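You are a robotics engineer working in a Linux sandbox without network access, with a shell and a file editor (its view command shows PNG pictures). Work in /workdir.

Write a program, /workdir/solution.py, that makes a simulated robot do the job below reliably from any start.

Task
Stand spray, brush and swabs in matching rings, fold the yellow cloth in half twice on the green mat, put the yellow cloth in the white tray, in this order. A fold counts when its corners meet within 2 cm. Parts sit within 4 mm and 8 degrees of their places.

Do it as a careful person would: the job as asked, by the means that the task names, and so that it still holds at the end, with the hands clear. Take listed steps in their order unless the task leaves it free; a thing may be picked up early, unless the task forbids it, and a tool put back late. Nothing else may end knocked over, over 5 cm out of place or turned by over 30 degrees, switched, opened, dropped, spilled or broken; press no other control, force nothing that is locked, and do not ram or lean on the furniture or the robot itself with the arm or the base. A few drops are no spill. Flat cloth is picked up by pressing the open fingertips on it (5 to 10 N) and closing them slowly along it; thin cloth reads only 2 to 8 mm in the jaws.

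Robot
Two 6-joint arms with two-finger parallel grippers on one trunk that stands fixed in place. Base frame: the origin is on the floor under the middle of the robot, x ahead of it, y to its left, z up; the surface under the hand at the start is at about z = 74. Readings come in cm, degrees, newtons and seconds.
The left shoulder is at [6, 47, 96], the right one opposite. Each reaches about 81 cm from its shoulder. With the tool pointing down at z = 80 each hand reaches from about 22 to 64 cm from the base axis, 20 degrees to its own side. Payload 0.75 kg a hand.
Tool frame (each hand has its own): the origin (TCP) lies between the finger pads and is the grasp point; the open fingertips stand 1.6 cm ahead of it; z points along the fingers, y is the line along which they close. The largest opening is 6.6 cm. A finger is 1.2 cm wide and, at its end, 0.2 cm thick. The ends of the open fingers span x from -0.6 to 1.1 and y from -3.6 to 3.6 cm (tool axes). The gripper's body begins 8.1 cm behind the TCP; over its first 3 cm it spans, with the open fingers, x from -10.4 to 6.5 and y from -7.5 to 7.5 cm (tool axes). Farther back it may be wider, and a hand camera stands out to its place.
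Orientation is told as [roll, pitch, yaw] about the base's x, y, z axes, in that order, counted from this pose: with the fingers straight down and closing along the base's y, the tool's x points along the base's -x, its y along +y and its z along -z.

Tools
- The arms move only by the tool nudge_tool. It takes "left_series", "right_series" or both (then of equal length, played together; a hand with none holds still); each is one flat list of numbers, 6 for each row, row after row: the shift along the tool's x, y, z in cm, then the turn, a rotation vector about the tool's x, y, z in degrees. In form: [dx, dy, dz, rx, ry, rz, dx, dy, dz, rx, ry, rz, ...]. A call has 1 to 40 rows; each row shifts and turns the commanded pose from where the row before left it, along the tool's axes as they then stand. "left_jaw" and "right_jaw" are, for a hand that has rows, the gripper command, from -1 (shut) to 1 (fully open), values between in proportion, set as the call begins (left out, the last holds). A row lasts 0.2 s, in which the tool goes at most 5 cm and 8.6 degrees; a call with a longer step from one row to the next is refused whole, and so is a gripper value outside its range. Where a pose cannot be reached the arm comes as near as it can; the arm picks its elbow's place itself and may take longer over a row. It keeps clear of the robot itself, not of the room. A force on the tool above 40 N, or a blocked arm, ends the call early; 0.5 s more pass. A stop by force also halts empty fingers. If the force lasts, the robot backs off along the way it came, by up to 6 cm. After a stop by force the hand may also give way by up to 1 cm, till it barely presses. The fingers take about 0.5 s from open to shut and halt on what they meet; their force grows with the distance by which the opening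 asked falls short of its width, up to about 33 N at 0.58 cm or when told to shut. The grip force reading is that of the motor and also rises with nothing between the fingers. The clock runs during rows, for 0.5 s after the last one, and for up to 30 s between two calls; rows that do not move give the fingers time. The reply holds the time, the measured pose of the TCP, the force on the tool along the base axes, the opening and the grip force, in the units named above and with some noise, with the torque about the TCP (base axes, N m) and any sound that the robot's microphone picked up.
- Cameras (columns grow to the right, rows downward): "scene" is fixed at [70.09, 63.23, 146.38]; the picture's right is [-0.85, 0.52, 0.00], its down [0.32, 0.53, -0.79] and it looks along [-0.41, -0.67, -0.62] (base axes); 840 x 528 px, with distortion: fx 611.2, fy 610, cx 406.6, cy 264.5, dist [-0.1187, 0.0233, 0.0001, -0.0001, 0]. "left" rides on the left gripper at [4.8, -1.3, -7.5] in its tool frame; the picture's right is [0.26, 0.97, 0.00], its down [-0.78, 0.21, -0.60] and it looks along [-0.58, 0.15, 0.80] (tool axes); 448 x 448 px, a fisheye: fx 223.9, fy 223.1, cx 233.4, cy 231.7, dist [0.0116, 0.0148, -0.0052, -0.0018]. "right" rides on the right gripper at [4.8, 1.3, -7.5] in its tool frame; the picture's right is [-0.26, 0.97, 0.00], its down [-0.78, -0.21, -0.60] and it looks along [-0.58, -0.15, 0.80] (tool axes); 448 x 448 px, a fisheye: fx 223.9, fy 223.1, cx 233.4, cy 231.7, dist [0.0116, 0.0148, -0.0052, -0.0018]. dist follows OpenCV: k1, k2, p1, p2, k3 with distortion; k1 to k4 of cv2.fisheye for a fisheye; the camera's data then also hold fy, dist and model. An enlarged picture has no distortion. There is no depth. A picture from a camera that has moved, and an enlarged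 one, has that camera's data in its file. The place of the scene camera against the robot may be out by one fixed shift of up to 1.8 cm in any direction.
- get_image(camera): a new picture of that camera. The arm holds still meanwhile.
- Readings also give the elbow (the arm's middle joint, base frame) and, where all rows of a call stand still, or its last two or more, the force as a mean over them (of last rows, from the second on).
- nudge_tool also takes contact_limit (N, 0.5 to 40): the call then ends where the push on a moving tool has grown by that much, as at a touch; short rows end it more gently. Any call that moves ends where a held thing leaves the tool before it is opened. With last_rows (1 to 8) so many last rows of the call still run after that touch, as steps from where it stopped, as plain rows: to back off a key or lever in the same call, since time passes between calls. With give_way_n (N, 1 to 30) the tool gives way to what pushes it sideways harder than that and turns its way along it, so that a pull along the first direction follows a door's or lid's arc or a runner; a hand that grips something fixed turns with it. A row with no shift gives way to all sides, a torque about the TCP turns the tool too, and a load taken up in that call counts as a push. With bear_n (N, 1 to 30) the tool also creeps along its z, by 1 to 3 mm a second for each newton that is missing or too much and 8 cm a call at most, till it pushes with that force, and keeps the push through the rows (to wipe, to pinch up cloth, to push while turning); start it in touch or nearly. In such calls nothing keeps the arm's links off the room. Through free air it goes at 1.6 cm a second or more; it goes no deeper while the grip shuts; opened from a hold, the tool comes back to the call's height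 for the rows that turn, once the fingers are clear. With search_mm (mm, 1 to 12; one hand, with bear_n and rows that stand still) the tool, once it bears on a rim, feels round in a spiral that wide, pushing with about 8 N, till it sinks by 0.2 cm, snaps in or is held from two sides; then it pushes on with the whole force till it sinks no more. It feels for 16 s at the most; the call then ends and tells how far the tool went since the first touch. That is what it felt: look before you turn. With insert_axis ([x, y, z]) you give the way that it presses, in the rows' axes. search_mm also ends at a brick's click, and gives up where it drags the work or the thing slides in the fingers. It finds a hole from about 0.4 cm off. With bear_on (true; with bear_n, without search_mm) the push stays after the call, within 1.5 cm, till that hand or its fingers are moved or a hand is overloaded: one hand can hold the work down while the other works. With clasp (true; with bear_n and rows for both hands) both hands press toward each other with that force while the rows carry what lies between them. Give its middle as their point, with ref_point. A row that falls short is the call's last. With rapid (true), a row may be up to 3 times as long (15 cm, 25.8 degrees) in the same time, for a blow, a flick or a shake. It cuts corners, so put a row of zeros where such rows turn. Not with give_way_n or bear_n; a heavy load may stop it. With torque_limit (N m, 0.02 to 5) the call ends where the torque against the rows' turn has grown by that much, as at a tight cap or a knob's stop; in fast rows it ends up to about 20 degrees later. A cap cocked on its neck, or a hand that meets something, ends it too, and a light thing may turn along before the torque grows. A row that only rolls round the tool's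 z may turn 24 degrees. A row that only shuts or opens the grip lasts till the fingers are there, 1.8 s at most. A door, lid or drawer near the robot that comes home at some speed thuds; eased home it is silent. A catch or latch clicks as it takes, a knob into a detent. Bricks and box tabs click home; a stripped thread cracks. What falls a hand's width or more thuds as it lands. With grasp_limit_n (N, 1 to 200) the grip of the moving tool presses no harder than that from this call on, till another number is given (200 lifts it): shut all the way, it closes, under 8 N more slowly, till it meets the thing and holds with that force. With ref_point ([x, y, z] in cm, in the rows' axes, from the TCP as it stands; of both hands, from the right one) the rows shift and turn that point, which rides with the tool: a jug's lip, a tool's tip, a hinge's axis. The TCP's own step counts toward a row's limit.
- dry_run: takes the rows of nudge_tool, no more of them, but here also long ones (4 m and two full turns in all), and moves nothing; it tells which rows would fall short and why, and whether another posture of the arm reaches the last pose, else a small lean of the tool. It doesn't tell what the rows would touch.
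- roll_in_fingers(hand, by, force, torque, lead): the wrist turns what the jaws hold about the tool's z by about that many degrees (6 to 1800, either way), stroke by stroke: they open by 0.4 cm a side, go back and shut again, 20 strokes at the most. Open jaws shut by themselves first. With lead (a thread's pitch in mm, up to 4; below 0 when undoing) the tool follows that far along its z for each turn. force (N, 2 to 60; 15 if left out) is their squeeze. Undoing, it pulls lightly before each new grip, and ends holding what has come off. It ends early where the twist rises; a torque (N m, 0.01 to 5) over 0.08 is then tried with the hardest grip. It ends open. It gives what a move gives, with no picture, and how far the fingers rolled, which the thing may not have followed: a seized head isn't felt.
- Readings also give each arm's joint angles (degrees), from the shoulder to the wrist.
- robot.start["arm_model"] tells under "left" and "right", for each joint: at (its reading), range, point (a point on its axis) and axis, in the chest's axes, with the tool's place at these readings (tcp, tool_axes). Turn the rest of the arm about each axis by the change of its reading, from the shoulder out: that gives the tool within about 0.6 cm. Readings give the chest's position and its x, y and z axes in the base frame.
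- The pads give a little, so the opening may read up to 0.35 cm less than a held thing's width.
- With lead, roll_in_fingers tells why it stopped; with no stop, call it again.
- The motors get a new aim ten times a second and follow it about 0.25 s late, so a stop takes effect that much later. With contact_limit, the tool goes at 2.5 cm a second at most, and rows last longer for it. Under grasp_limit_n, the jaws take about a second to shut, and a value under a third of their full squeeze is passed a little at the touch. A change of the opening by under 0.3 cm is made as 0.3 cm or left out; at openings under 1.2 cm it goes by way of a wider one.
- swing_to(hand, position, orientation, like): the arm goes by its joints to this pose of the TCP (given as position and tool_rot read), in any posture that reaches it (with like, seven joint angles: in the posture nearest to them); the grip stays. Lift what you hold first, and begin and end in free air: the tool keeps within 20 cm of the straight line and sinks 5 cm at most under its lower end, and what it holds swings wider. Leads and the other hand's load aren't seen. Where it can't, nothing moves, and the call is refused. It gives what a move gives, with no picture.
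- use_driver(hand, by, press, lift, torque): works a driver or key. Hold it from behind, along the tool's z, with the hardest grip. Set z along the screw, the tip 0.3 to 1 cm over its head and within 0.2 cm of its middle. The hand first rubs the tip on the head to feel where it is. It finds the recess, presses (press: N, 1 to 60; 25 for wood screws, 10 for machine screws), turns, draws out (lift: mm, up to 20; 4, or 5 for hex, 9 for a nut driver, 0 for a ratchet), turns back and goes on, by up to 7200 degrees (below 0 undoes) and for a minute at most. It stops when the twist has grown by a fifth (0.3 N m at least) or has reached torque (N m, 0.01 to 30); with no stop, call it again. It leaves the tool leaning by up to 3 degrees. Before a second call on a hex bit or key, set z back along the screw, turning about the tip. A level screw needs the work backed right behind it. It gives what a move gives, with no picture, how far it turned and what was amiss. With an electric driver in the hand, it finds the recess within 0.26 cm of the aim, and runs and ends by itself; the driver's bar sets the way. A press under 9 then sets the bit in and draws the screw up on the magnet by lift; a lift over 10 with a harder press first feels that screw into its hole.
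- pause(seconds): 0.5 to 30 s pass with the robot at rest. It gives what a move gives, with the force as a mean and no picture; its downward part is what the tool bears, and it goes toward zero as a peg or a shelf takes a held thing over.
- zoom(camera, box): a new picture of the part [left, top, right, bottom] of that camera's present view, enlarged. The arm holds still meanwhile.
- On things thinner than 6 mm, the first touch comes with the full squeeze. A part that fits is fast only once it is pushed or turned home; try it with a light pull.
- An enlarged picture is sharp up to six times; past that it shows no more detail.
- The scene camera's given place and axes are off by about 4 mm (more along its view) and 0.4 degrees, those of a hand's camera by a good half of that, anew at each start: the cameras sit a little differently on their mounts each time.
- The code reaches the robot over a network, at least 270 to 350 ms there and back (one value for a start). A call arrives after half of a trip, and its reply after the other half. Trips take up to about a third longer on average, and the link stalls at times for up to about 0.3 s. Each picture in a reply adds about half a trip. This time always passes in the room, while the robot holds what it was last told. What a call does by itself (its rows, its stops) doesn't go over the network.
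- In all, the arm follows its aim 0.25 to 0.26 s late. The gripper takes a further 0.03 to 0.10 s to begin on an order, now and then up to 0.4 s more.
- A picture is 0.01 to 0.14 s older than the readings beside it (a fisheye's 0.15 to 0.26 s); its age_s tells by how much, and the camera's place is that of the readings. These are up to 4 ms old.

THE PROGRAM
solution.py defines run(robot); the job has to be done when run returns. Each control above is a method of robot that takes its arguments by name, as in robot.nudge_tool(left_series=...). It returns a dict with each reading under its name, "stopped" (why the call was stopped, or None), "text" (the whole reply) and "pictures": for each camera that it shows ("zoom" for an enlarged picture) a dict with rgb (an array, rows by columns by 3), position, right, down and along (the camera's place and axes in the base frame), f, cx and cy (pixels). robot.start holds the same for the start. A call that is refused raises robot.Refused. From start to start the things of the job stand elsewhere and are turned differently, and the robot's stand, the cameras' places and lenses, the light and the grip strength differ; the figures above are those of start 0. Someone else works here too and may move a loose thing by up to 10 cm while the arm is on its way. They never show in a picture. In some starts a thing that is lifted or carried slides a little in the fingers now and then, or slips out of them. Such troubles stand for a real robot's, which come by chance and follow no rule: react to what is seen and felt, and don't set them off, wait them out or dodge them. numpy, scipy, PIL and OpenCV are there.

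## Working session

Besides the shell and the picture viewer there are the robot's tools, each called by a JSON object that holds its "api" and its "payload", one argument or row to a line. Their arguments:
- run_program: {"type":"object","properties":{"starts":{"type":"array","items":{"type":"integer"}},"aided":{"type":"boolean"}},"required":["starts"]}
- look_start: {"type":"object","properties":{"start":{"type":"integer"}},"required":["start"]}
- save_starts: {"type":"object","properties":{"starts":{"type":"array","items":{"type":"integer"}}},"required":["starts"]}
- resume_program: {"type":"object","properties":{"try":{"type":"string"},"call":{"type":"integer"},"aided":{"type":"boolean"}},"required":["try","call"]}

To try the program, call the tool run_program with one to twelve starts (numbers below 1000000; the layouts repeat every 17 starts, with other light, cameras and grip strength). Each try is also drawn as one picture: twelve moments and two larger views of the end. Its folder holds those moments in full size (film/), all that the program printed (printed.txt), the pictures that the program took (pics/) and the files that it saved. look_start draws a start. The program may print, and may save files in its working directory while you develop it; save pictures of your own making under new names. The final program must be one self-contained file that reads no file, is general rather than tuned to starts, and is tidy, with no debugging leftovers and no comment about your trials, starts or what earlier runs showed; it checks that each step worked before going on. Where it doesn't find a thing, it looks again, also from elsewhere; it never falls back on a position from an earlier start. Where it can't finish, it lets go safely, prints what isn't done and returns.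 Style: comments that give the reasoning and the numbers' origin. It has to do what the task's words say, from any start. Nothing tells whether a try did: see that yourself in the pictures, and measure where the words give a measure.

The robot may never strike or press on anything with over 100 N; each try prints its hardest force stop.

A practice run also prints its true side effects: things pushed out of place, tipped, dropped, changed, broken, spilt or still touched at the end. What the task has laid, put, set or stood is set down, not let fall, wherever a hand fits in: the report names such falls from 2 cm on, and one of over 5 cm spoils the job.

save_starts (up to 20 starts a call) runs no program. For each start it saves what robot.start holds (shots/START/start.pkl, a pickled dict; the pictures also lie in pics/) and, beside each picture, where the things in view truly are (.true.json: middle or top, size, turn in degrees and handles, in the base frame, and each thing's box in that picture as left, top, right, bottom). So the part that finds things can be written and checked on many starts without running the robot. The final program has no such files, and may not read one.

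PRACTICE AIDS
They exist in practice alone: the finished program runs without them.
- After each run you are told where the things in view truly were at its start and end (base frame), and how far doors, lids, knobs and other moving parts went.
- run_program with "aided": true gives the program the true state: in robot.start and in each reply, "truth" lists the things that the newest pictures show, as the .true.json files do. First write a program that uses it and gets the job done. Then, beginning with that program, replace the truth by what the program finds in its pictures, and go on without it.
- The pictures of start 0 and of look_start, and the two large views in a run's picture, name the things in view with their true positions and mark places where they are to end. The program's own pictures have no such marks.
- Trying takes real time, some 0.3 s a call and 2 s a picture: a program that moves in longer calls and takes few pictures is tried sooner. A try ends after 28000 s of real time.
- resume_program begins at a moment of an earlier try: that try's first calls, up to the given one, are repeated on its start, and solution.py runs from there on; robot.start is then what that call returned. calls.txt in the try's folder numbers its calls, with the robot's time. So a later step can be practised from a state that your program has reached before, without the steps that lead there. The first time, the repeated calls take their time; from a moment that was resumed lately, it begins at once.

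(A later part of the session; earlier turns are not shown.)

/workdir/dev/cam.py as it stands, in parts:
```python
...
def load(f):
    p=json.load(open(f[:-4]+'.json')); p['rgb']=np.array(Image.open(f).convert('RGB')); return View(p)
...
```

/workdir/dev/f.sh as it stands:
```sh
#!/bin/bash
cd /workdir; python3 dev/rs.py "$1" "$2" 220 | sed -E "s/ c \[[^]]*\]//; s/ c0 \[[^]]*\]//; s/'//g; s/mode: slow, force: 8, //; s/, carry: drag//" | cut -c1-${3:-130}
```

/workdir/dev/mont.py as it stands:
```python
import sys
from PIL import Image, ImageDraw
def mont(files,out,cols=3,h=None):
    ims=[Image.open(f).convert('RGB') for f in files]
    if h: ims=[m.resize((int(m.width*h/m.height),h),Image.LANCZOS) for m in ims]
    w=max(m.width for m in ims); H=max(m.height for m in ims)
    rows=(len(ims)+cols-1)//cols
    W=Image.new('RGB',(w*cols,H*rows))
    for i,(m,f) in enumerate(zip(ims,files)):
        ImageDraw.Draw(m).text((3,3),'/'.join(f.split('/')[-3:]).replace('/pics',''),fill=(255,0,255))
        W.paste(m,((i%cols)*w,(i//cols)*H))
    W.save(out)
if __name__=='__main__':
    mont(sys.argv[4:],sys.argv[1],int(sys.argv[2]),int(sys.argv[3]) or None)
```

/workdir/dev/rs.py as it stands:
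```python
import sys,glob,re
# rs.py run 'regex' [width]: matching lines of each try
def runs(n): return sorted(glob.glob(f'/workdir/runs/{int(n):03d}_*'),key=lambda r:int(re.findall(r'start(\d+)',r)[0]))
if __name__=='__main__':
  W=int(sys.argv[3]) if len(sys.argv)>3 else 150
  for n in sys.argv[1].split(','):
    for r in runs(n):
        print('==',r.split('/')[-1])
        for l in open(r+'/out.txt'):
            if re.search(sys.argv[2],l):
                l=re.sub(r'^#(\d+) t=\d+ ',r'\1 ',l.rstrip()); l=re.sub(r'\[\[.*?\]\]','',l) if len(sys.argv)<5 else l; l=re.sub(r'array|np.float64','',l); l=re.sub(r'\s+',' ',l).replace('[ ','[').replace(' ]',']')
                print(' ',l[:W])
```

```bash
cd /workdir; python3 - <<'E'
import pickle
s=pickle.load(open('shots/0/start.pkl','rb'))
m=s['arm_model']
for k in m['right']: print(k, m['right'][k])
print(s['text'][:1500])
E
cat runs/030_start1/out.txt | cut -c1-230 | head -120
```

```text
at [29.62, -6.56, 0.0, 111.97, -0.01, 75.12, 29.48]
range [[-175.0, 175.0], [-104.0, 70.0], [0.0, 0.0], [2.0, 178.0], [-175.0, 175.0], [-105.0, 126.0], [-175.0, 175.0]]
point [[6.0, -47.0, -4.8], [6.0, -47.0, 0.0], [6.0, -47.0, 0.0], [8.16, -45.77, 30.48], [24.93, -36.24, 25.17], [33.31, -31.48, 22.51], [33.22, -31.52, 12.04]]
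axis [[0.0, 0.0, 1.0], [-0.4943, 0.8693, 0.0], [0.0, 0.0, 0.0], [-0.4943, 0.8693, 0.0], [0.8381, 0.4765, -0.2657], [-0.4943, 0.8693, -0.0002], [-0.008, -0.0048, -1.0]]
slides [False, False, False, False, False, False, False]
tcp [33.15, -31.57, 2.54]
tool_axes [[-1.0, -0.0017, 0.0072], [-0.0017, 1.0, -0.0047], [-0.0072, -0.0048, -1.0]]
clock: 0.0
left_position: [28.77, 4.1, 105.21]
left_tool_rot: [0.7, 0.3, 0.0]
left_wrist_force: [0.7, 0.2, 0.4]
left_wrist_torque: [0.02, 0.02, -0.01]
left_finger_gap: 6.59
left_gripper_force: 0.0
left_joint angles: [62.0, 28.0, 0.0, 51.5, 0.0, 101.3, 62.0]
left_elbow: [15.11, 29.88, 119.7]
right_position: [33.16, -31.57, 98.54]
right_tool_rot: [-0.3, 0.4, 0.1]
right_wrist_force: [1.1, -0.1, 0.2]
right_wrist_torque: [0.04, 0.03, 0.01]
right_finger_gap: 6.59
right_gripper_force: 0.0
right_joint angles: [29.6, -6.6, 0.0, 112.0, 0.0, 75.1, 29.5]
right_elbow: [8.2, -45.8, 126.51]
chest position: [-0.0, -0.0, 95.99]
chest axes: [[1.0, 0.0, 0.0], [0.0, 1.0, 0.0], [0.0, 0.0, 1.0]]
#0 t=0 V {'e': 3.0, 'e2': 2.4, 'H': 9, 'd': 4.2, 'roll': 10.5, 'pre': (0, 1.5), 'fwd': 0, 'over': 0.0}
#3 t=3 locate left [-0.48  0.31 -0.28] [ 0.1  -1.15 -3.36] 331
#4 t=3 locate right [-0.57  0.71  0.56] [-0.36 -1.63 -4.65] 279
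#4 t=3 mat [47.54  7.67 74.2 ] 0.0 [ 0.04 -0.2  -0.28] [-0.04  0.2   0.56]
#6 t=6 locate left [-0.01 -0.01  0.01] [0.06 0.02 0.03] 279
#7 t=6 locate right [ 0.03 -0.01 -0.01] [-0.27  0.02  0.03] 213
#8 t=6 sheet [[29.9, 26.3], [29.7, -5.5], [61.5, -6.3], [61.9, 25.7]] [32.9 32.9] [[29.6, 26.9, 74.3], [29.3, -5.4, 74.3], [61.6, -6.2, 74.3], [61.8, 26.1, 74.3]]
#10 t=13 locate left [-0.13 -0.51 -0.13] [-0.79  1.02  0.31] 124
#11 t=16   near left [-0.12  0.   -0.01]
#12 t=18   touch left [-0.11  0.   -0.42] [-0.9, 1.3, 12.1]
#17 t=26 NIP left 0 [0.22] 0.22 0.22 aim err -0.20 ASYM 0.05 span 28.5
#19 t=31 locate right [-0.01 -0.31  0.06] [-0.08  0.21  0.04] 216
#20 t=35   near right [0.27 0.28 0.65]
#21 t=37   touch right [0.27 0.27 0.67] [-1.0, -2.5, 7.6]
#26 t=46 NIP right 0 [0.22] 0.22 0.22 aim err 0.27 ASYM -0.00 span 29.0
#31 t=57   turned1 c [44.6, 18.8, 84.1] top 92.1 c0 [61.7 19.5 76.8] 3-0 [-1.3 -1.8 -0.5] 2-1 [-0.8 -0.6 -0.6] 0-1 [32.2 -0.1  0.1] max 33.0
#31 t=57   gaps 0.22 0.22 miss [ 0.16 -0.18  0.35] [ 0.64 -0.24  0.41]
#35 t=65   down1 c [44.7, 6.0, 74.5] top 76.8 c0 [62.5 11.4 74.4] 3-0 [-1.5  0.5  0. ] 2-1 [-1.5 -0.1 -0.1] 0-1 [32.2 -3.5  0. ] max 33.9
#35 t=65   miss [-0.22 -0.16  0.52] [-0.17  0.22 -0.34]
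#39 t=74 locate left [ 0.18  0.4  -0.09] [ 0.98 -0.93 -0.37] 260
#40 t=74 locate right [-0.16  0.01  0.32] [ 0.65 -0.49 -0.11] 212
#41 t=74 sheet [[29.3, 14.3], [28.1, -0.5], [59.9, -4.7], [62.5, 11.1]] [33.6 17.2] [[62.7, 11.4, 74.4], [30.6, 15.1, 74.4], [28.9, 14.8, 74.3], [61.1, 11.8, 74.4]]
#43 t=74 FOLD1 c [44.7, 5.9, 74.4] top 75.9 c0 [62.7 11.4 74.4] 3-0 [-1.6  0.4  0. ] 2-1 [-1.7 -0.3 -0.1] 0-1 [32.1 -3.7  0. ] max 34.0
#46 t=84 locate right [ 0.07  0.06 -0.09] [0.38 0.94 0.86] 204
#46 t=84   rim [ 0.01 -0.    0.  ]
#59 t=101 PINCHED right 0 -10 0.46 0.43 aim -0.2 [0.4, 0.6, 0.2, 0.3, 0.2, -1.0] c1 [  4.1 -11.9   0.3] c2 [  5.7 -11.1  -1.5]
#62 t=106 locate left [-0.24  0.    0.04] [-0.05  0.41 -0.29] 149
#62 t=106   corner [-0.2 -1.8  1.1] [ 0.  -1.8  0.1]
#65 t=106   rim [-0.19 -1.79  0.  ]
#72 t=121    text: stopped in row 2 (left hand): the held thing left the tool; the commanded pose is now the measured one ['stopped in row 2 (left hand): the held thing left the tool; the commanded pose is now the measured one']
#79 t=127 PINCHED left 0 -10 0.3 0.3 aim -0.2 [0.4, 0.3, 0.0, 0.0, 0.2, 0.5] c1 [ 1.4 -3.4  2.3] c2 [ 2.7 -2.  -0.2]
#79 t=127   insets [ 3.68 -3.08  0.  ] [  2.8  -13.65   0.  ] wide 15.7 slide -2.1
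#82 t=127   both c [44.6, 5.7, 74.8] top 78.9 c0 [61.6 12.  74.5] 3-0 [-0.9 -0.1 -0.2] 2-1 [-1.5 -1.3 -2.5] 0-1 [30.3 -1.6 -3.3] max 31.8
#84 t=138 locate left [-0.01 -0.   -0.23] [-0.32 -0.63  0.34] 136
#85 t=138 locate right [0.05 0.24 0.59] [ 0.62  1.23 -0.26] 179
#90 t=142   down2 c [52.3, 5.3, 75.0] top 78.9 c0 [61.7 12.  74.5] 3-0 [-1.  -0.1 -0.2] 2-1 [-1.4 -0.2 -3.2] 0-1 [ 5.7  0.3 -4.4] max 7.2
#90 t=142   moved [-1.   0.6  0. ] miss [-0.4  -0.98  0.29] [-0.2   0.64  0.12] 0.3 0.29
#94 t=150    text: None ['left hand out of reach, approached as far as the arm can: row 2 (row 2: joint 2 at its end (1 is at the shoulder); short by 0.1 cm and 0.0 degrees)']
#94 t=150   freed left z 1.42 [-0.14  0.12  0.  ]
#98 t=156    text: None ['right hand out of reach, approached as far as the arm can: row 2 (row 2: joint 2 at its end (1 is at the shoulder); short by 0.0 cm and 0.0 degrees)']
#98 t=156   freed right z 0.98 [-0.12 -0.17  0.  ]
#99 t=156 FREED x [ 1.5  1.1 -0.2] y [-0.2 -0.8 -0.3] z [0.1 0.4 1.9] max 2.5 top 78.1
#109 t=169 FOLD2 x [ 1.5  1.1 -0.3] y [-0.2 -0.8 -0.6] z [0.1 0.5 2.1] max 2.8 top 78.3
#112 t=177 locate right [-0.01 -0.02  0.04] [-0.09 -0.19 -0.06] 201
#112 t=177   rim [ 0.4  -0.04  0.  ]
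#118 t=189    text: None ['right hand out of reach, approached as far as the arm can: row 2 (row 2: joint 2 at its end (1 is at the shoulder); short by 0.2 cm and 0.0 degrees)']
#119 t=190    text: None ['right hand out of reach, approached as far as the arm can: row 1 (row 1: joint 2 at its end (1 is at the shoulder); short by 0.3 cm and 0.0 degrees)']
#124 t=194 PINCHED right 0 -18 0.85 0.3 aim -0.3 [-0.2, -0.2, -0.0, 0.1, 0.3]
#129 t=203 TRIAL B pinch [-0.1 -0.1 -1.3 -1.3] end [ 0.  -1.3 -1. ] moved -3.9
#129 t=203   st x [ 1.5 -0.2 -1.3] y [-0.2 -0.8 -0.6] z [0.  0.4 1.9] max 3.5 top 77.0
#131 t=207 locate right [-0.27  0.26  0.62] [ 2.16 -1.81  0.94] 182
#131 t=207   rim [0. 0. 0.]
#132 t=210    text: None ['right hand out of reach, approached as far as the arm can: row 8 (row 8: joint 2 at its end (1 is at the shoulder); short by 0.6 cm and 0.0 degrees)']
#133 t=212    text: None ['right hand out of reach, approached as far as the arm can: row 4 (row 4: joint 2 at its end (1 is at the shoulder); short by 0.0 cm and 0.0 degrees)']
#134 t=213    text: None ['right hand out of reach, approached as far as the arm can: row 2 (row 2: joint 2 at its end (1 is at the shoulder); short by 0.2 cm and 0.0 degrees)']
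#135 t=214    text: None ['right hand out of reach, approached as far as the arm can: row 1 (row 1: joint 2 at its end (1 is at the shoulder); short by 0.0 cm and 0.0 degrees)']
#136 t=216    text: None ['right hand out of reach, approached as far as the arm can: row 1 (row 1: joint 2 at its end (1 is at the shoulder); short by 0.1 cm and 0.0 degrees)']
#137 t=217    text: None ['right hand out of reach, approached as far as the arm can: row 1 (row 1: joint 2 at its end (1 is at the shoulder); short by 0.2 cm and 0.0 degrees)']
#141 t=220 PINCHED right 0 0 0.37 0.22 aim -0.2 [0.3, 0.6, -0.0, 0.4]
#146 t=230 TRIAL E pinch [-1.2 -1.5 -1.9 -1.9] end [ 0.1 -0.3 -0.2] moved -4.1
#146 t=230   st x [ 1.6 -0.5 -1.5] y [-0.1 -0.9 -0.6] z [0.1 0.5 2. ] max 3.7 top 76.8
#147 t=233    text: None ['right hand out of reach, approached as far as the arm can: row 7 (row 7: joint 6 at its end (1 is at the shoulder); short by 2.4 cm and 0.0 degrees)']
#148 t=233 locate right [-0.1  -0.04  0.49] [ 0.37 -0.53  0.2 ] 194
#148 t=233   rim [ 1.13 -0.12  0.  ]
#149 t=235    text: None ['right hand out of reach, approached as far as the arm can: row 3 (row 3: joint 6 at its end (1 is at the shoulder); short by 0.7 cm and 1.0 degrees)']
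#150 t=237    text: None ['right hand out of reach, approached as far as the arm can: row 4 (row 4: joint 6 at its end (1 is at the shoulder); short by 0.0 cm and 0.0 degrees)']
#154 t=243 EMPTY right
#157 t=248    text: None ['right hand out of reach, approached as far as the arm can: row 2 (row 2: the arm is stretched; short by 2.4 cm and 0.0 degrees)']
#158 t=248 locate right [-0.66  0.    0.17] [-0.16  2.57 -0.63] 68
#158 t=248   rim [0. 0. 0.]
#159 t=253    text: None ['right hand out of reach, approached as far as the arm can: row 20 (row 20: joint 6 at its end (1 is at the shoulder); short by 0.7 cm and 0.0 degrees)']
#160 t=255    text: None ['right hand out of reach, approached as far as the arm can: row 4 (row 4: joint 6 at its end (1 is at the shoulder); short by 0.0 cm and 0.0 degrees)']
#164 t=260 EMPTY right
#167 t=265    text: None ['right hand out of reach, approached as far as the arm can: row 5 (row 5: the arm is stretched; short by 1.3 cm and 0.0 degrees)']
#168 t=265 locate right [-0.27  0.    0.1 ] [0.07 1.18 0.21] 37
#168 t=265   rim [0. 0. 0.]
#170 t=272    text: None ['right hand out of reach, approached as far as the arm can: row 2 (row 2: joint 6 at its end (1 is at the shoulder); short by 0.0 cm and 0.0 degrees)']
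#174 t=277 EMPTY right
#176 t=280 TROUBLE Traceback (most recent call last):
  File "solution.py", line 1552, in run
    for k in range(3): trial(F, bench, list(TRIALS)[(VAR + 3 * k + VAR // 9) % 9], away)
                       ~~~~~^^^^^^^^^^^^^^^^^^^^^^^^^^^^^^^^^^^^^^^^^^^^^^^^^^^^^^^^^^^^
  File "solution.py", line 1496, in trial
    t = pinch(F, R, rim, out, d, 4, roll, force, lead=lead, yaw=-90, lift=1.0)
  File "solution.py", line 1425, in pinch
    raise Trouble('no pinch')
<run_path>.Trouble: no pinch
```

View /workdir/start0/pics/000_scene.png

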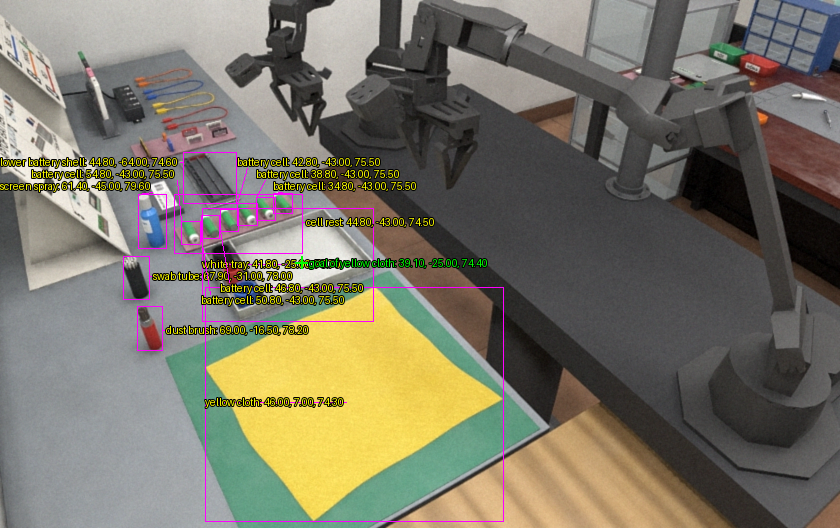

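```bash
cd /workdir; for f in src/old/x_hang_02*.py; do echo "== $f"; grep -n '^def \|V = \|^VARS\|^V' $f | cut -c1-200; done; which gcc g++ cc clang; python3 -c "import numba" 
```

```text
== src/old/x_hang_020.py
1:def CLOTH(rig, tag, hands=(), pts=None, m=4):
9:def SCENE(rig, tag, point, m=18):
13:def reachable(t, point, axes):
20:def nip(F, hand, middle, along, w, force, mode):
38:def pinch(F, hand, rim, out, d, layers, lean=0, roll=3, least=0.12):
51:def lay(F, ts, ends, yaw, u, hang, extra, power, tag, clear=1.0):
64:def run(robot):
67:        V = dict(w1=(4.8, 6.0)[VAR % 2], mode=('slow', 'steps')[VAR // 2 % 2], inset=1.6, d2=(2.6, 3.4, 4.2)[VAR % 3], dS=(2.6, 3.4)[VAR // 6 % 2], pull=(0.3, 1.0)[VAR // 3 % 2]); P('V', V)
== src/old/x_hang_021.py
1:def CLOTH(rig, tag, hands=(), pts=None, m=4):
9:def SCENE(rig, tag, point, m=18):
13:def reachable(t, point, axes):
20:def nip(F, hand, middle, along, w, force, mode, lean=0, layers=1, edge=None, low=False):
48:def pinch(F, hand, rim, out, d, layers, lean=0, roll=3, least=0.12):
61:def lay(F, ts, ends, yaw, u, hang, extra, power, tag, clear=1.0):
77:def transfer(F, bench, sheet, out, V):
101:def run(robot):
104:        V = dict(lip=(0.4, 0.75)[VAR % 2], u=(1, -1)[VAR // 2 % 2], spine=(1.2, 1.8, 0.9)[VAR // 4 % 3], d=3.2, extra=(1.0, 4.0)[VAR // 3 % 2]); P('V', V)
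== src/old/x_hang_022.py
1:def CLOTH(rig, tag, hands=(), pts=None, m=4):
9:def SCENE(rig, tag, point, m=18):
13:def reachable(t, point, axes):
20:def nip(F, hand, middle, along, w, V, ks):
43:def pinch(F, hand, rim, out, d, layers, lean=0, roll=3, least=0.12):
56:def lay(F, ts, ends, yaw, u, hang, extra, power, tag, clear=1.0):
72:def transfer(F, bench, sheet, out, V):
99:def flip(F, bench, sheet, V):
118:def run(robot):
122:        V = dict(mode=('slow', 'steps')[VAR % 2], force=(5, 9)[VAR // 2 % 2], e=(5.5, 8)[VAR // 3 % 2], H=H, fwd=fwd, carry=('drag', 'hang')[VAR // 6 % 2]); P('V', V)
== src/old/x_hang_023.py
1:def CLOTH(rig, tag, hands=(), pts=None, m=4):
9:def SCENE(rig, tag, point, m=18):
13:def reachable(t, point, axes):
20:def nip(F, hand, middle, along, w, V, ks):
43:def pinch(F, hand, rim, out, d, layers, lean=0, roll=3, least=0.12):
56:def lay(F, ts, ends, yaw, u, hang, extra, power, tag, clear=1.0):
72:def transfer(F, bench, sheet, out, V):
99:def flip(F, bench, sheet, V):
117:def run(robot):
120:        V = dict(mode='slow', force=8, e=8.0, H=(6, 10)[VAR % 2], roll=(45, 0, 45)[VAR // 4 % 3], d=(2.4, 3.2)[VAR // 2 % 2], carry='drag'); P('V', V)
== src/old/x_hang_024.py
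1:def CLOTH(rig, tag, hands=(), pts=None, m=4):
9:def SCENE(rig, tag, point, m=18):
13:def reachable(t, point, axes):
20:def nip(F, hand, middle, along, w, V, ks):
43:def rim_in(view, guess, out, z):
48:def pinch(F, hand, rim, out, d, layers, roll, force=7, least=0.12):
66:def lay(F, ts, ends, yaw, u, hang, extra, power, tag, clear=1.0):
82:def transfer(F, bench, sheet, out, V):
109:def flip(F, bench, sheet, V):
132:def run(robot):
135:        V = dict(mode='slow', force=8, e=(8.0, 6.0)[VAR % 2], H=(8, 11)[VAR // 2 % 2], roll=(5.5, 8, 11)[VAR // 4 % 3], d=3.2, short=0.3, carry='drag'); P('V', V)
== src/old/x_hang_025.py
1:def CLOTH(rig, tag, hands=(), pts=None, m=4):
9:def SCENE(rig, tag, point, m=18):
13:def reachable(t, point, axes):
20:def nip(F, hand, middle, along, w, V, ks):
43:def rim_in(view, guess, out, z):
48:def pinch(F, hand, rim, out, d, layers, roll, force=7, least=0.12):
65:def lay(F, ts, ends, yaw, u, hang, extra, power, tag, clear=1.0):
81:def transfer(F, bench, sheet, out, V):
108:def flip(F, bench, sheet, V):
133:def corners(rig):
136:def top_drag(F, hand, spot, shift, layers, force=3):
139:def square(F, hand, start, shift):
146:def run(robot):
149:        V = dict(mode='slow', force=8, w=(4.1, 4.45)[VAR // 2 % 2], e=(9.0, 10.3, 11.6)[VAR // 4 % 3], dip=VAR % 2, H=8, roll=10, d=3.3, short=0.0, dT=(2.5, 3.4)[VAR % 2], rT=(14, 8)[VAR // 2 % 2]
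== src/old/x_hang_026.py
1:def CLOTH(rig, tag, hands=(), pts=None, m=4):
9:def SCENE(rig, tag, point, m=18):
13:def reachable(t, point, axes):
20:def nip(F, hand, middle, along, w, V, ks):
43:def rim_in(view, guess, out, z):
48:def pinch(F, hand, rim, out, d, layers, roll, force=7, least=0.12):
65:def lay(F, ts, ends, yaw, u, hang, extra, power, tag, clear=1.0):
81:def transfer(F, bench, sheet, out, V):
108:def flip(F, bench, sheet, V):
133:def corners(rig):
136:def top_drag(F, hand, spot, shift, layers, force=3):
139:def square(F, hand, start, shift):
146:def hang_fold(F, rims, outs, d, layers, roll, end, u, extra, V, tag):
158:def run(robot):
161:        V = dict(turn=VAR % 2, extra=(2, 6)[VAR // 2 % 2], d1=(2.4, 3.0, 2.0)[VAR // 4 % 3], d2=(3.0, 2.5, 3.5)[VAR // 4 % 3], spread=0.0, dT=3.0, rT=10, carry='drag'); P('V', V)
== src/old/x_hang_028.py
1:def CLOTH(rig, tag, hands=(), pts=None, m=4):
9:def SCENE(rig, tag, point, m=18):
13:def reachable(t, point, axes):
20:def nip(F, hand, middle, along, w, V, ks):
43:def rim_in(view, guess, out, z):
48:def pinch(F, hand, rim, out, d, layers, roll, force=7, least=0.12, stance=None, lift=2.5):
67:def lay(F, ts, ends, yaw, u, hang, extra, power, tag, clear=1.0):
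83:def transfer(F, bench, sheet, out, V):
110:def flip(F, bench, sheet, V):
135:def corners(rig):
138:def top_drag(F, hand, spot, shift, layers, force=3):
141:def square(F, hand, start, shift):
148:def rolled(t, point, roll):
154:def flip2(F, bench, sheet, V):
183:def run(robot):
186:        V = dict(mode='slow', force=8, w=4.45, e=(2.6, 4.5)[VAR % 2], e2=2.2, lean=14, H=17, d=(2.6, 3.3)[VAR // 2 % 2], roll=(10, 14, 7.5)[VAR // 4 % 3], over=-0.5, dT=(2.5, 3.2)[VAR // 3 % 2], rwhich: no gcc in (/usr/local/sbin:/usr/local/bin:/usr/sbin:/usr/bin:/sbin:/bin)
which: no g++ in (/usr/local/sbin:/usr/local/bin:/usr/sbin:/usr/bin:/sbin:/bin)
which: no cc in (/usr/local/sbin:/usr/local/bin:/usr/sbin:/usr/bin:/sbin:/bin)
which: no clang in (/usr/local/sbin:/usr/local/bin:/usr/sbin:/usr/bin:/sbin:/bin)
Traceback (most recent call last):
  File "<string>", line 1, in <module>
    import numba
ModuleNotFoundError: No module named 'numba'
```

```bash
cd /workdir; dev/f.sh 029 ' V |FOLD1|PINCHED|FOLD2|TRAY|laid' 170 | head -110
```

```text
== 029_start0
  0 V {e: 3.0, e2: 2.2, H: 9, d: 3.3, roll: 7.5, first: R, wipe: 0, over: -0.3, dT: 3.2, rT: 12, L: 11, HT: 6}
  43 FOLD1 top 75.7 3-0 [-1.1 -0.7 -0.2] 2-1 [-0.9 -0.4 -0.1] 0-1 [32.4 -1.1 0.1] max 33.3
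  57 PINCHED right 0 -10 0.19 0.19 aim -0.1 drift -0.2 c1 [2.4 -12.2 -0.7] c2 [3.2 -11.5 -0.8]
  70 PINCHED left 0 -10 0.23 0.21 aim 0.0 drift 0.2 c1 [0.6 -2.3 1.7] c2 [0.2 -0.7 1.4]
  95 FOLD2 top 76.6 3-0 [-1.1 -0.8 -0.2] 2-1 [-1.3 -0.3 0.5] 0-1 [-0.9 0.7 -0.1] max 2.0
  115 PINCHED right 0 -18 0.4 0.29 aim -0.5 drift 0.8 c1 [-13.7 -7.4 -3.1] c2 [-12.2 -7.1 -2.7]
  127 laid top 78.1 3-0 [1. -0.1 -0.2] 2-1 [0.1 -1.6 0.4] 0-1 [-0.6 -0.6 -0.2] max 1.7
  132 TRAY top 77.1 3-0 [1. 0. -0.2] 2-1 [0.1 -1.7 0.4] 0-1 [-0.6 -0.7 -0.2] max 1.7
== 029_start19
  0 V {e: 3.0, e2: 2.2, H: 9, d: 4.2, roll: 7.5, first: R, wipe: 0, over: -0.3, dT: 3.2, rT: 12, L: 11, HT: 8}
  44 FOLD1 top 76.0 3-0 [-1.1 -1.1 -0.2] 2-1 [-1. -0.3 -0.1] 0-1 [32.3 -0.9 0.1] max 33.3
  60 PINCHED right 0 -10 0.38 0.26 aim -0.1 drift -0.1 c1 [3.1 -12.2 0.8] c2 [4.2 -11.2 -1.8]
  74 PINCHED left 0 -10 0.26 0.26 aim -0.1 drift 0.5 c1 [0.7 -2.1 3.] c2 [0.6 -0.7 2.2]
  99 FOLD2 top 77.3 3-0 [-0.9 -1.1 -0.2] 2-1 [-1.9 0.5 0.3] 0-1 [-0.4 1.5 -0.1] max 2.0
  119 PINCHED right 0 -20 0.87 0.81 aim -0.2 drift 0.6 c1 [-14.3 -6.4 -2.7] c2 [-12.1 -6.9 -2.4]
  131 laid top 77.7 3-0 [0.9 -0.7 -1.5] 2-1 [-0.8 -2.7 -1.1] 0-1 [-1.4 0. -0.1] max 3.0
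  136 TRAY top 77.6 3-0 [0.9 -0.7 -1.4] 2-1 [-0.8 -2.6 -1.1] 0-1 [-1.4 0. -0.2] max 2.9
== 029_start37
  0 V {e: 3.0, e2: 2.2, H: 9, d: 3.3, roll: 10.5, first: R, wipe: 0, over: -0.3, dT: 3.2, rT: 12, L: 11, HT: 6}
  43 FOLD1 top 75.6 3-0 [-1.6 -0.6 -0.1] 2-1 [-1.2 -0.6 -0.1] 0-1 [32.2 0.3 0.] max 33.4
  58 PINCHED right 0 -10 0.3 0.3 aim -0.2 drift -0.1 c1 [2.7 -11.4 -1.3] c2 [3.6 -11.9 -1.5]
  71 PINCHED left 0 -10 0.16 0.14 aim -0.1 drift 0.1 c1 [-0.1 -0.2 1.2] c2 [1.2 -1.6 -0.7]
  96 FOLD2 top 78.5 3-0 [-1.1 -0.9 -0.2] 2-1 [-7.7 -5.9 -1.1] 0-1 [5. 3.7 -2.7] max 16.0
  116 PINCHED right 0 -20 0.32 0.3 aim -0.3 drift 0.9 c1 [-7.2 -5.1 0.3] c2 [-0.3 0.7 0.4]
  128 laid top 77.8 3-0 [1.1 0.3 -0.2] 2-1 [-1.7 -2. 0.3] 0-1 [-4. -1.8 0.2] max 4.4
  133 TRAY top 77.8 3-0 [1.1 0.4 -0.2] 2-1 [-1.7 -2. 0.3] 0-1 [-4. -1.8 0.2] max 4.4
== 029_start55
  0 V {e: 3.0, e2: 2.2, H: 9, d: 4.2, roll: 10.5, first: R, wipe: 1, over: -0.3, dT: 3.2, rT: 12, L: 11, HT: 8}
  43 FOLD1 top 76.1 3-0 [-1.2 -0.3 -0.2] 2-1 [-1.2 -0.2 -0.1] 0-1 [32.3 -2. 0.1] max 33.5
  58 PINCHED right 0 -10 0.32 0.27 aim -0.3 drift 0.2 c1 [3.3 -12.8 1.1] c2 [4.7 -12. -0.9]
  72 PINCHED left 0 -10 0.29 0.29 aim -0.1 drift 0.0 c1 [1.1 -2.9 4.2] c2 [1.8 -0.8 1.4]
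  98 FOLD2 top 76.8 3-0 [-1.1 -0.6 -0.1] 2-1 [-0.3 -0.5 0.4] 0-1 [-1. 0.7 -0.1] max 2.1
  118 PINCHED right 0 -26 0.34 0.32 aim -0.3 drift 0.5 c1 [-11.7 -8.2 -3.2] c2 [-11.1 -7.6 -2.7]
  130 laid top 77.6 3-0 [0.9 -0.4 -0.2] 2-1 [0.4 -0.4 0.4] 0-1 [-0.6 0.4 -0.2] max 1.4
  135 TRAY top 77.1 3-0 [0.9 -0.4 -0.2] 2-1 [0.3 -0.5 0.4] 0-1 [-0.6 0.3 -0.2] max 1.3
== 029_start73
  0 V {e: 3.0, e2: 2.2, H: 9, d: 3.3, roll: 7.5, first: L, wipe: 1, over: -0.3, dT: 3.2, rT: 12, L: 11, HT: 6}
  44 FOLD1 top 75.7 3-0 [-1.1 -0.5 -0.2] 2-1 [-1.1 -0.1 -0.1] 0-1 [32.2 -1.7 0.1] max 33.3
  58 PINCHED left 0 -10 0.26 0.26 aim -0.2 drift 0.5 c1 [2.1 -1.2 0.7] c2 [1.9 -2.4 -1.7]
  72 PINCHED right 0 -10 0.7 0.24 aim -0.2 drift 0.4 c1 [1.8 -10.8 1.6] c2 [2.2 -12.6 -1.3]
  98 FOLD2 top 77.3 3-0 [0.5 -2.4 -0.1] 2-1 [-14.3 -6.8 0.3] 0-1 [-4.7 3.4 -0.1] max 15.8
  117 PINCHED right 0 -20 0.9 0.54 aim -0.3 drift 1.9 c1 [-16. -7.4 -1.1] c2 [-2.4 1.5 -0.3]
  129 laid top 77.7 3-0 [2.5 0.7 0.] 2-1 [6.7 -12.5 -0.5] 0-1 [-2.1 -2.6 -1.4] max 14.2
  134 TRAY top 77.7 3-0 [2.5 0.6 0.] 2-1 [6.7 -12.4 -0.4] 0-1 [-2.1 -2.6 -1.3] max 14.1
== 029_start91
  0 V {e: 3.0, e2: 2.2, H: 9, d: 4.2, roll: 7.5, first: L, wipe: 1, over: -0.3, dT: 3.2, rT: 12, L: 11, HT: 8}
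  72 FOLD1 top 76.4 3-0 [-0.2 -2.4 0.] 2-1 [0.1 -0.3 -0.1] 0-1 [32.3 -1.9 -0.1] max 32.4
  87 PINCHED left 0 -10 0.4 0.37 aim 0.1 drift 0.0 c1 [1.7 -2.4 0.8] c2 [1.2 -2.4 0.2]
  102 PINCHED right 0 -10 0.34 0.34 aim -0.0 drift -0.4 c1 [1.8 -12.1 0.8] c2 [1.3 -12. 0.2]
  128 FOLD2 top 76.4 3-0 [0.1 -2.5 -0.1] 2-1 [-0.7 -0.2 0.6] 0-1 [-2.5 1.6 -0.6] max 3.0
  148 PINCHED right 0 -20 0.56 0.47 aim -0.9 drift 1.6 c1 [-13.9 -7.9 -1.5] c2 [-11.6 -7.7 -0.6]
  161 laid top 78.0 3-0 [2.6 0.8 0.] 2-1 [-0.1 -1.9 0.9] 0-1 [-1.2 -2.2 -0.8] max 2.7
  166 TRAY top 77.1 3-0 [2.6 0.8 0.] 2-1 [-0.1 -1.9 0.9] 0-1 [-1.2 -2.2 -0.8] max 2.7
== 029_start109
  0 V {e: 3.0, e2: 2.2, H: 9, d: 3.3, roll: 10.5, first: L, wipe: 0, over: -0.3, dT: 3.2, rT: 12, L: 11, HT: 6}
  44 FOLD1 top 75.5 3-0 [-1.4 -0.7 -0.1] 2-1 [-1.1 -0.1 -0.1] 0-1 [32.3 -0.6 0.] max 33.4
  59 PINCHED left 0 -10 0.29 0.26 aim -0.1 drift 0.4 c1 [0.2 -3. 3.] c2 [0.6 -2.4 0.3]
  72 PINCHED right 0 -10 0.23 0.23 aim -0.1 drift -0.5 c1 [0.9 -12.4 4.8] c2 [1.2 -12.1 1.9]
  97 FOLD2 top 78.5 3-0 [-0.6 -1.2 -0.2] 2-1 [-7.5 0.5 1.3] 0-1 [-2.6 2.4 0.2] max 7.6
  117 PINCHED right 0 -22 0.29 0.29 aim -0.4 drift 0.6 c1 [-13.1 -6.5 -3.6] c2 [-5. -6. -2.2]
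  129 laid top 79.1 3-0 [1.2 0.2 -0.2] 2-1 [-0.1 -2.3 1.6] 0-1 [-1.5 -1.2 -0.1] max 2.8
  134 TRAY top 77.1 3-0 [1.2 0.1 -0.2] 2-1 [-0.2 -2.1 1.6] 0-1 [-1.5 -1.1 -0.1] max 2.6
== 029_start128
  0 V {e: 3.0, e2: 2.2, H: 9, d: 4.2, roll: 10.5, first: L, wipe: 0, over: -0.3, dT: 3.2, rT: 12, L: 11, HT: 8}
  44 FOLD1 top 76.4 3-0 [-1.3 -1.4 -0.1] 2-1 [-1.2 -0.1 -0.1] 0-1 [32.3 -0.4 0.] max 33.5
  60 PINCHED left 0 -38 0.26 0.26 aim -0.1 drift -0.1 c1 [0.6 -3.1 2.6] c2 [0.7 -2.5 0.1]
  75 PINCHED right 0 -10 0.67 0.6 aim -0.2 drift -0.2 c1 [1.3 -13.7 3.5] c2 [1.4 -13.3 0.8]
  100 FOLD2 top 77.0 3-0 [-1.3 -1.4 0.] 2-1 [-1.3 -0.5 1.3] 0-1 [-0.6 -0.3 -0.5] max 2.6
  120 PINCHED right 0 -18 0.7 0.29 aim -0.5 drift 1.2 c1 [-13.1 -8.3 -2.1] c2 [-11.6 -7.8 -1.]
  132 laid top 78.2 3-0 [1.4 -0.8 -0.2] 2-1 [0.2 -1.6 1.2] 0-1 [0.1 0.6 -0.4] max 2.7
  137 TRAY top 77.1 3-0 [1.4 -0.9 -0.2] 2-1 [0.2 -1.6 1.2] 0-1 [0.1 0.7 -0.4] max 2.8
== 029_start146
  0 V {e: 3.0, e2: 2.2, H: 9, d: 3.3, roll: 7.5, first: R, wipe: 0, over: -0.3, dT: 3.2, rT: 12, L: 11, HT: 6}
  43 FOLD1 top 75.9 3-0 [-1.5 -0.6 -0.2] 2-1 [-1.2 -0.5 -0.1] 0-1 [32.2 -2.2 0.1] max 33.4
  58 PINCHED right 0 -10 0.26 0.26 aim -0.1 drift 0.2 c1 [2.5 -13.3 0.1] c2 [3.5 -12.3 -2.1]
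  71 PINCHED left 0 -10 0.23 0.23 aim -0.0 drift 0.2 c1 [-0. -2.3 2.6] c2 [-0. -2.1 1.2]
  96 FOLD2 top 76.9 3-0 [-0.9 -1. -0.2] 2-1 [-1. -0.1 0.3] 0-1 [-1.8 2. 0.2] max 2.9
  116 PINCHED right 0 -18 0.33 0.3 aim -0.3 drift 0.5 c1 [-13.3 -6.7 -3.1] c2 [-11.8 -6.8 -2.8]
  128 laid top 78.3 3-0 [0.9 -0.2 -0.2] 2-1 [-0.3 -1.2 0.1] 0-1 [-2.2 -1.2 -0.2] max 2.5
  133 TRAY top 77.2 3-0 [0.9 -0.2 -0.2] 2-1 [-0.2 -1.2 0.1] 0-1 [-2.1 -1.2 -0.2] max 2.4
== 029_start164
  0 V {e: 3.0, e2: 2.2, H: 9, d: 4.2, roll: 7.5, first: R, wipe: 1, over: -0.3, dT: 3.2, rT: 12, L: 11, HT: 8}
  71 FOLD1 top 75.8 3-0 [-1.4 -0.3 -0.1] 2-1 [-1.2 -0.4 -0.1] 0-1 [32.4 0.5 0.] max 33.6
  87 PINCHED right 0 -10 0.32 0.27 aim -0.1 drift 0.2 c1 [2.8 -10.5 -2.1] c2 [3.4 -9.2 -2.1]
  101 PINCHED left 0 -10 0.34 0.32 aim -0.0 drift -0.1 c1 [-0.2 -0.3 0.5] c2 [-0.3 0.8 0.2]
  127 FOLD2 top 78.4 3-0 [-1.4 -0.5 -0.1] 2-1 [-1.5 -0.8 1.1] 0-1 [-0.9 2.4 -1.1] max 3.9
  150 PINCHED right 0 -16 0.75 0.75 aim -0.2 drift -0.1 c1 [-12.3 -7. -1.8] c2 [-10.9 -6.9 -1.7]
  162 laid top 77.7 3-0 [0.6 -1.9 -0.1] 2-1 [-0.7 -1.4 -0.2] 0-1 [-1.5 1.2 -1.7] max 3.1
  167 TRAY top 77.3 3-0 [0.6 -1.9 -0.1] 2-1 [-0.7 -1.5 -0.1] 0-1 [-1.5 1.1 -1.7] max 3.2
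== 029_start182
  0 V {e: 3.0, e2: 2.2, H: 9, d: 3.3, roll: 10.5, first: R, wipe: 1, over: -0.3, dT: 3.2, rT: 12, L: 11, HT: 6}
  44 FOLD1 top 76.2 3-0 [-2.1 1. 0.] 2-1 [-1.8 -0.2 -0.1] 0-1 [32.3 -2.6 0.] max 34.2
  58 PINCHED right 0 -10 0.29 0.29 aim -0.0 drift 0.4 c1 [1.5 -12.8 0.1] c2 [2.9 -12.1 -0.8]
  72 PINCHED left 0 -10 0.67 0.26 aim -0.1 drift -0.1 c1 [0.6 -3. 2.6] c2 [1.9 -0.7 -0.]
  98 FOLD2 top 76.8 3-0 [-1.1 0.2 -0.1] 2-1 [0.6 -0.4 1.] 0-1 [-2.2 0.8 0.] max 4.3
  118 PINCHED right 0 -22 0.89 0.84 aim -0.3 drift 0.5 c1 [-13.3 -7.3 -2.2] c2 [-13.3 -7. -1.1]
  130 laid top 78.8 3-0 [0.1 -0.8 -0.2] 2-1 [0.4 -0.1 1.2] 0-1 [-0.3 -0.3 -0.2] max 2.0
  135 TRAY top 77.6 3-0 [0.1 -0.8 -0.2] 2-1 [0.4 -0.2 1.2] 0-1 [-0.3 -0.4 -0.2] max 2.0
== 029_start202
  0 V {e: 3.0, e2: 2.2, H: 9, d: 4.2, roll: 10.5, first: R, wipe: 1, over: -0.3, dT: 3.2, rT: 12, L: 11, HT: 8}
  44 FOLD1 top 76.3 3-0 [-1.1 -0.6 -0.2] 2-1 [-1.1 -0.1 -0.1] 0-1 [32.2 -1.8 0.1] max 33.3
  59 PINCHED right 0 -10 0.3 0.28 aim -0.3 drift -0.5 c1 [3.6 -12.3 0.6] c2 [4.7 -11.8 -0.4]
  73 PINCHED left 0 -10 0.23 0.23 aim -0.2 drift -0.4 c1 [0.5 -2.5 3.8] c2 [0.6 -1.5 2.8]
  99 FOLD2 top 76.7 3-0 [-1.7 -0.6 0.] 2-1 [-0.2 -0.4 0.2] 0-1 [-2.1 1.1 0.] max 3.8
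  118 PINCHED right 0 -22 0.64 0.28 aim -0.3 drift 1.4 c1 [-14.9 -9. -1.9] c2 [-13.4 -8.4 -1.4]
  131 laid top 77.8 3-0 [0.9 -1. -0.1] 2-1 [0.4 -1.4 0.5] 0-1 [-0.6 -2.5 0.1] max 3.5
  136 TRAY top 77.0 3-0 [0.9 -1.1 0.] 2-1 [0.4 -1.3 0.2] 0-1 [-0.6 -2.4 0.] max 3.5
```

```bash
cd /workdir; ls runs/029_start55/*.png runs/030_start1/*.png | tr '\n' ' '; python3 dev/mont.py /tmp/m.png 4 330 $(ls runs/029_start55/dbg_*.png | grep -v map)
```

```text
runs/029_start55/dbg_008_map.png runs/029_start55/dbg_030_turned1.png runs/029_start55/dbg_034_down1.png runs/029_start55/dbg_041_map.png runs/029_start55/dbg_043_FOLD1_left.png runs/029_start55/dbg_058_pinch.png runs/029_start55/dbg_072_pinch.png runs/029_start55/dbg_074_both.png runs/029_start55/dbg_078_up2.png runs/029_start55/dbg_086_down2.png runs/029_start55/dbg_096_map.png runs/029_start55/dbg_098_FOLD2_left.png runs/029_start55/dbg_118_pinch.png runs/029_start55/dbg_121_curve.png runs/029_start55/dbg_125_overT.png runs/029_start55/dbg_135_TRAY_right.png runs/029_start55/film.png runs/030_start1/dbg_008_map.png runs/030_start1/dbg_030_turned1.png runs/030_start1/dbg_034_down1.png runs/030_start1/dbg_041_map.png runs/030_start1/dbg_043_FOLD1_left.png runs/030_start1/dbg_059_pinch.png runs/030_start1/dbg_079_pinch.png runs/030_start1/dbg_081_both.png runs/030_start1/dbg_089_down2.png runs/030_start1/dbg_108_FOLD2_left.png runs/030_start1/dbg_124_pinch.png runs/030_start1/dbg_129_trial.png runs/030_start1/dbg_141_pinch.png runs/030_start1/dbg_146_trial.png runs/030_start1/film.png 
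```

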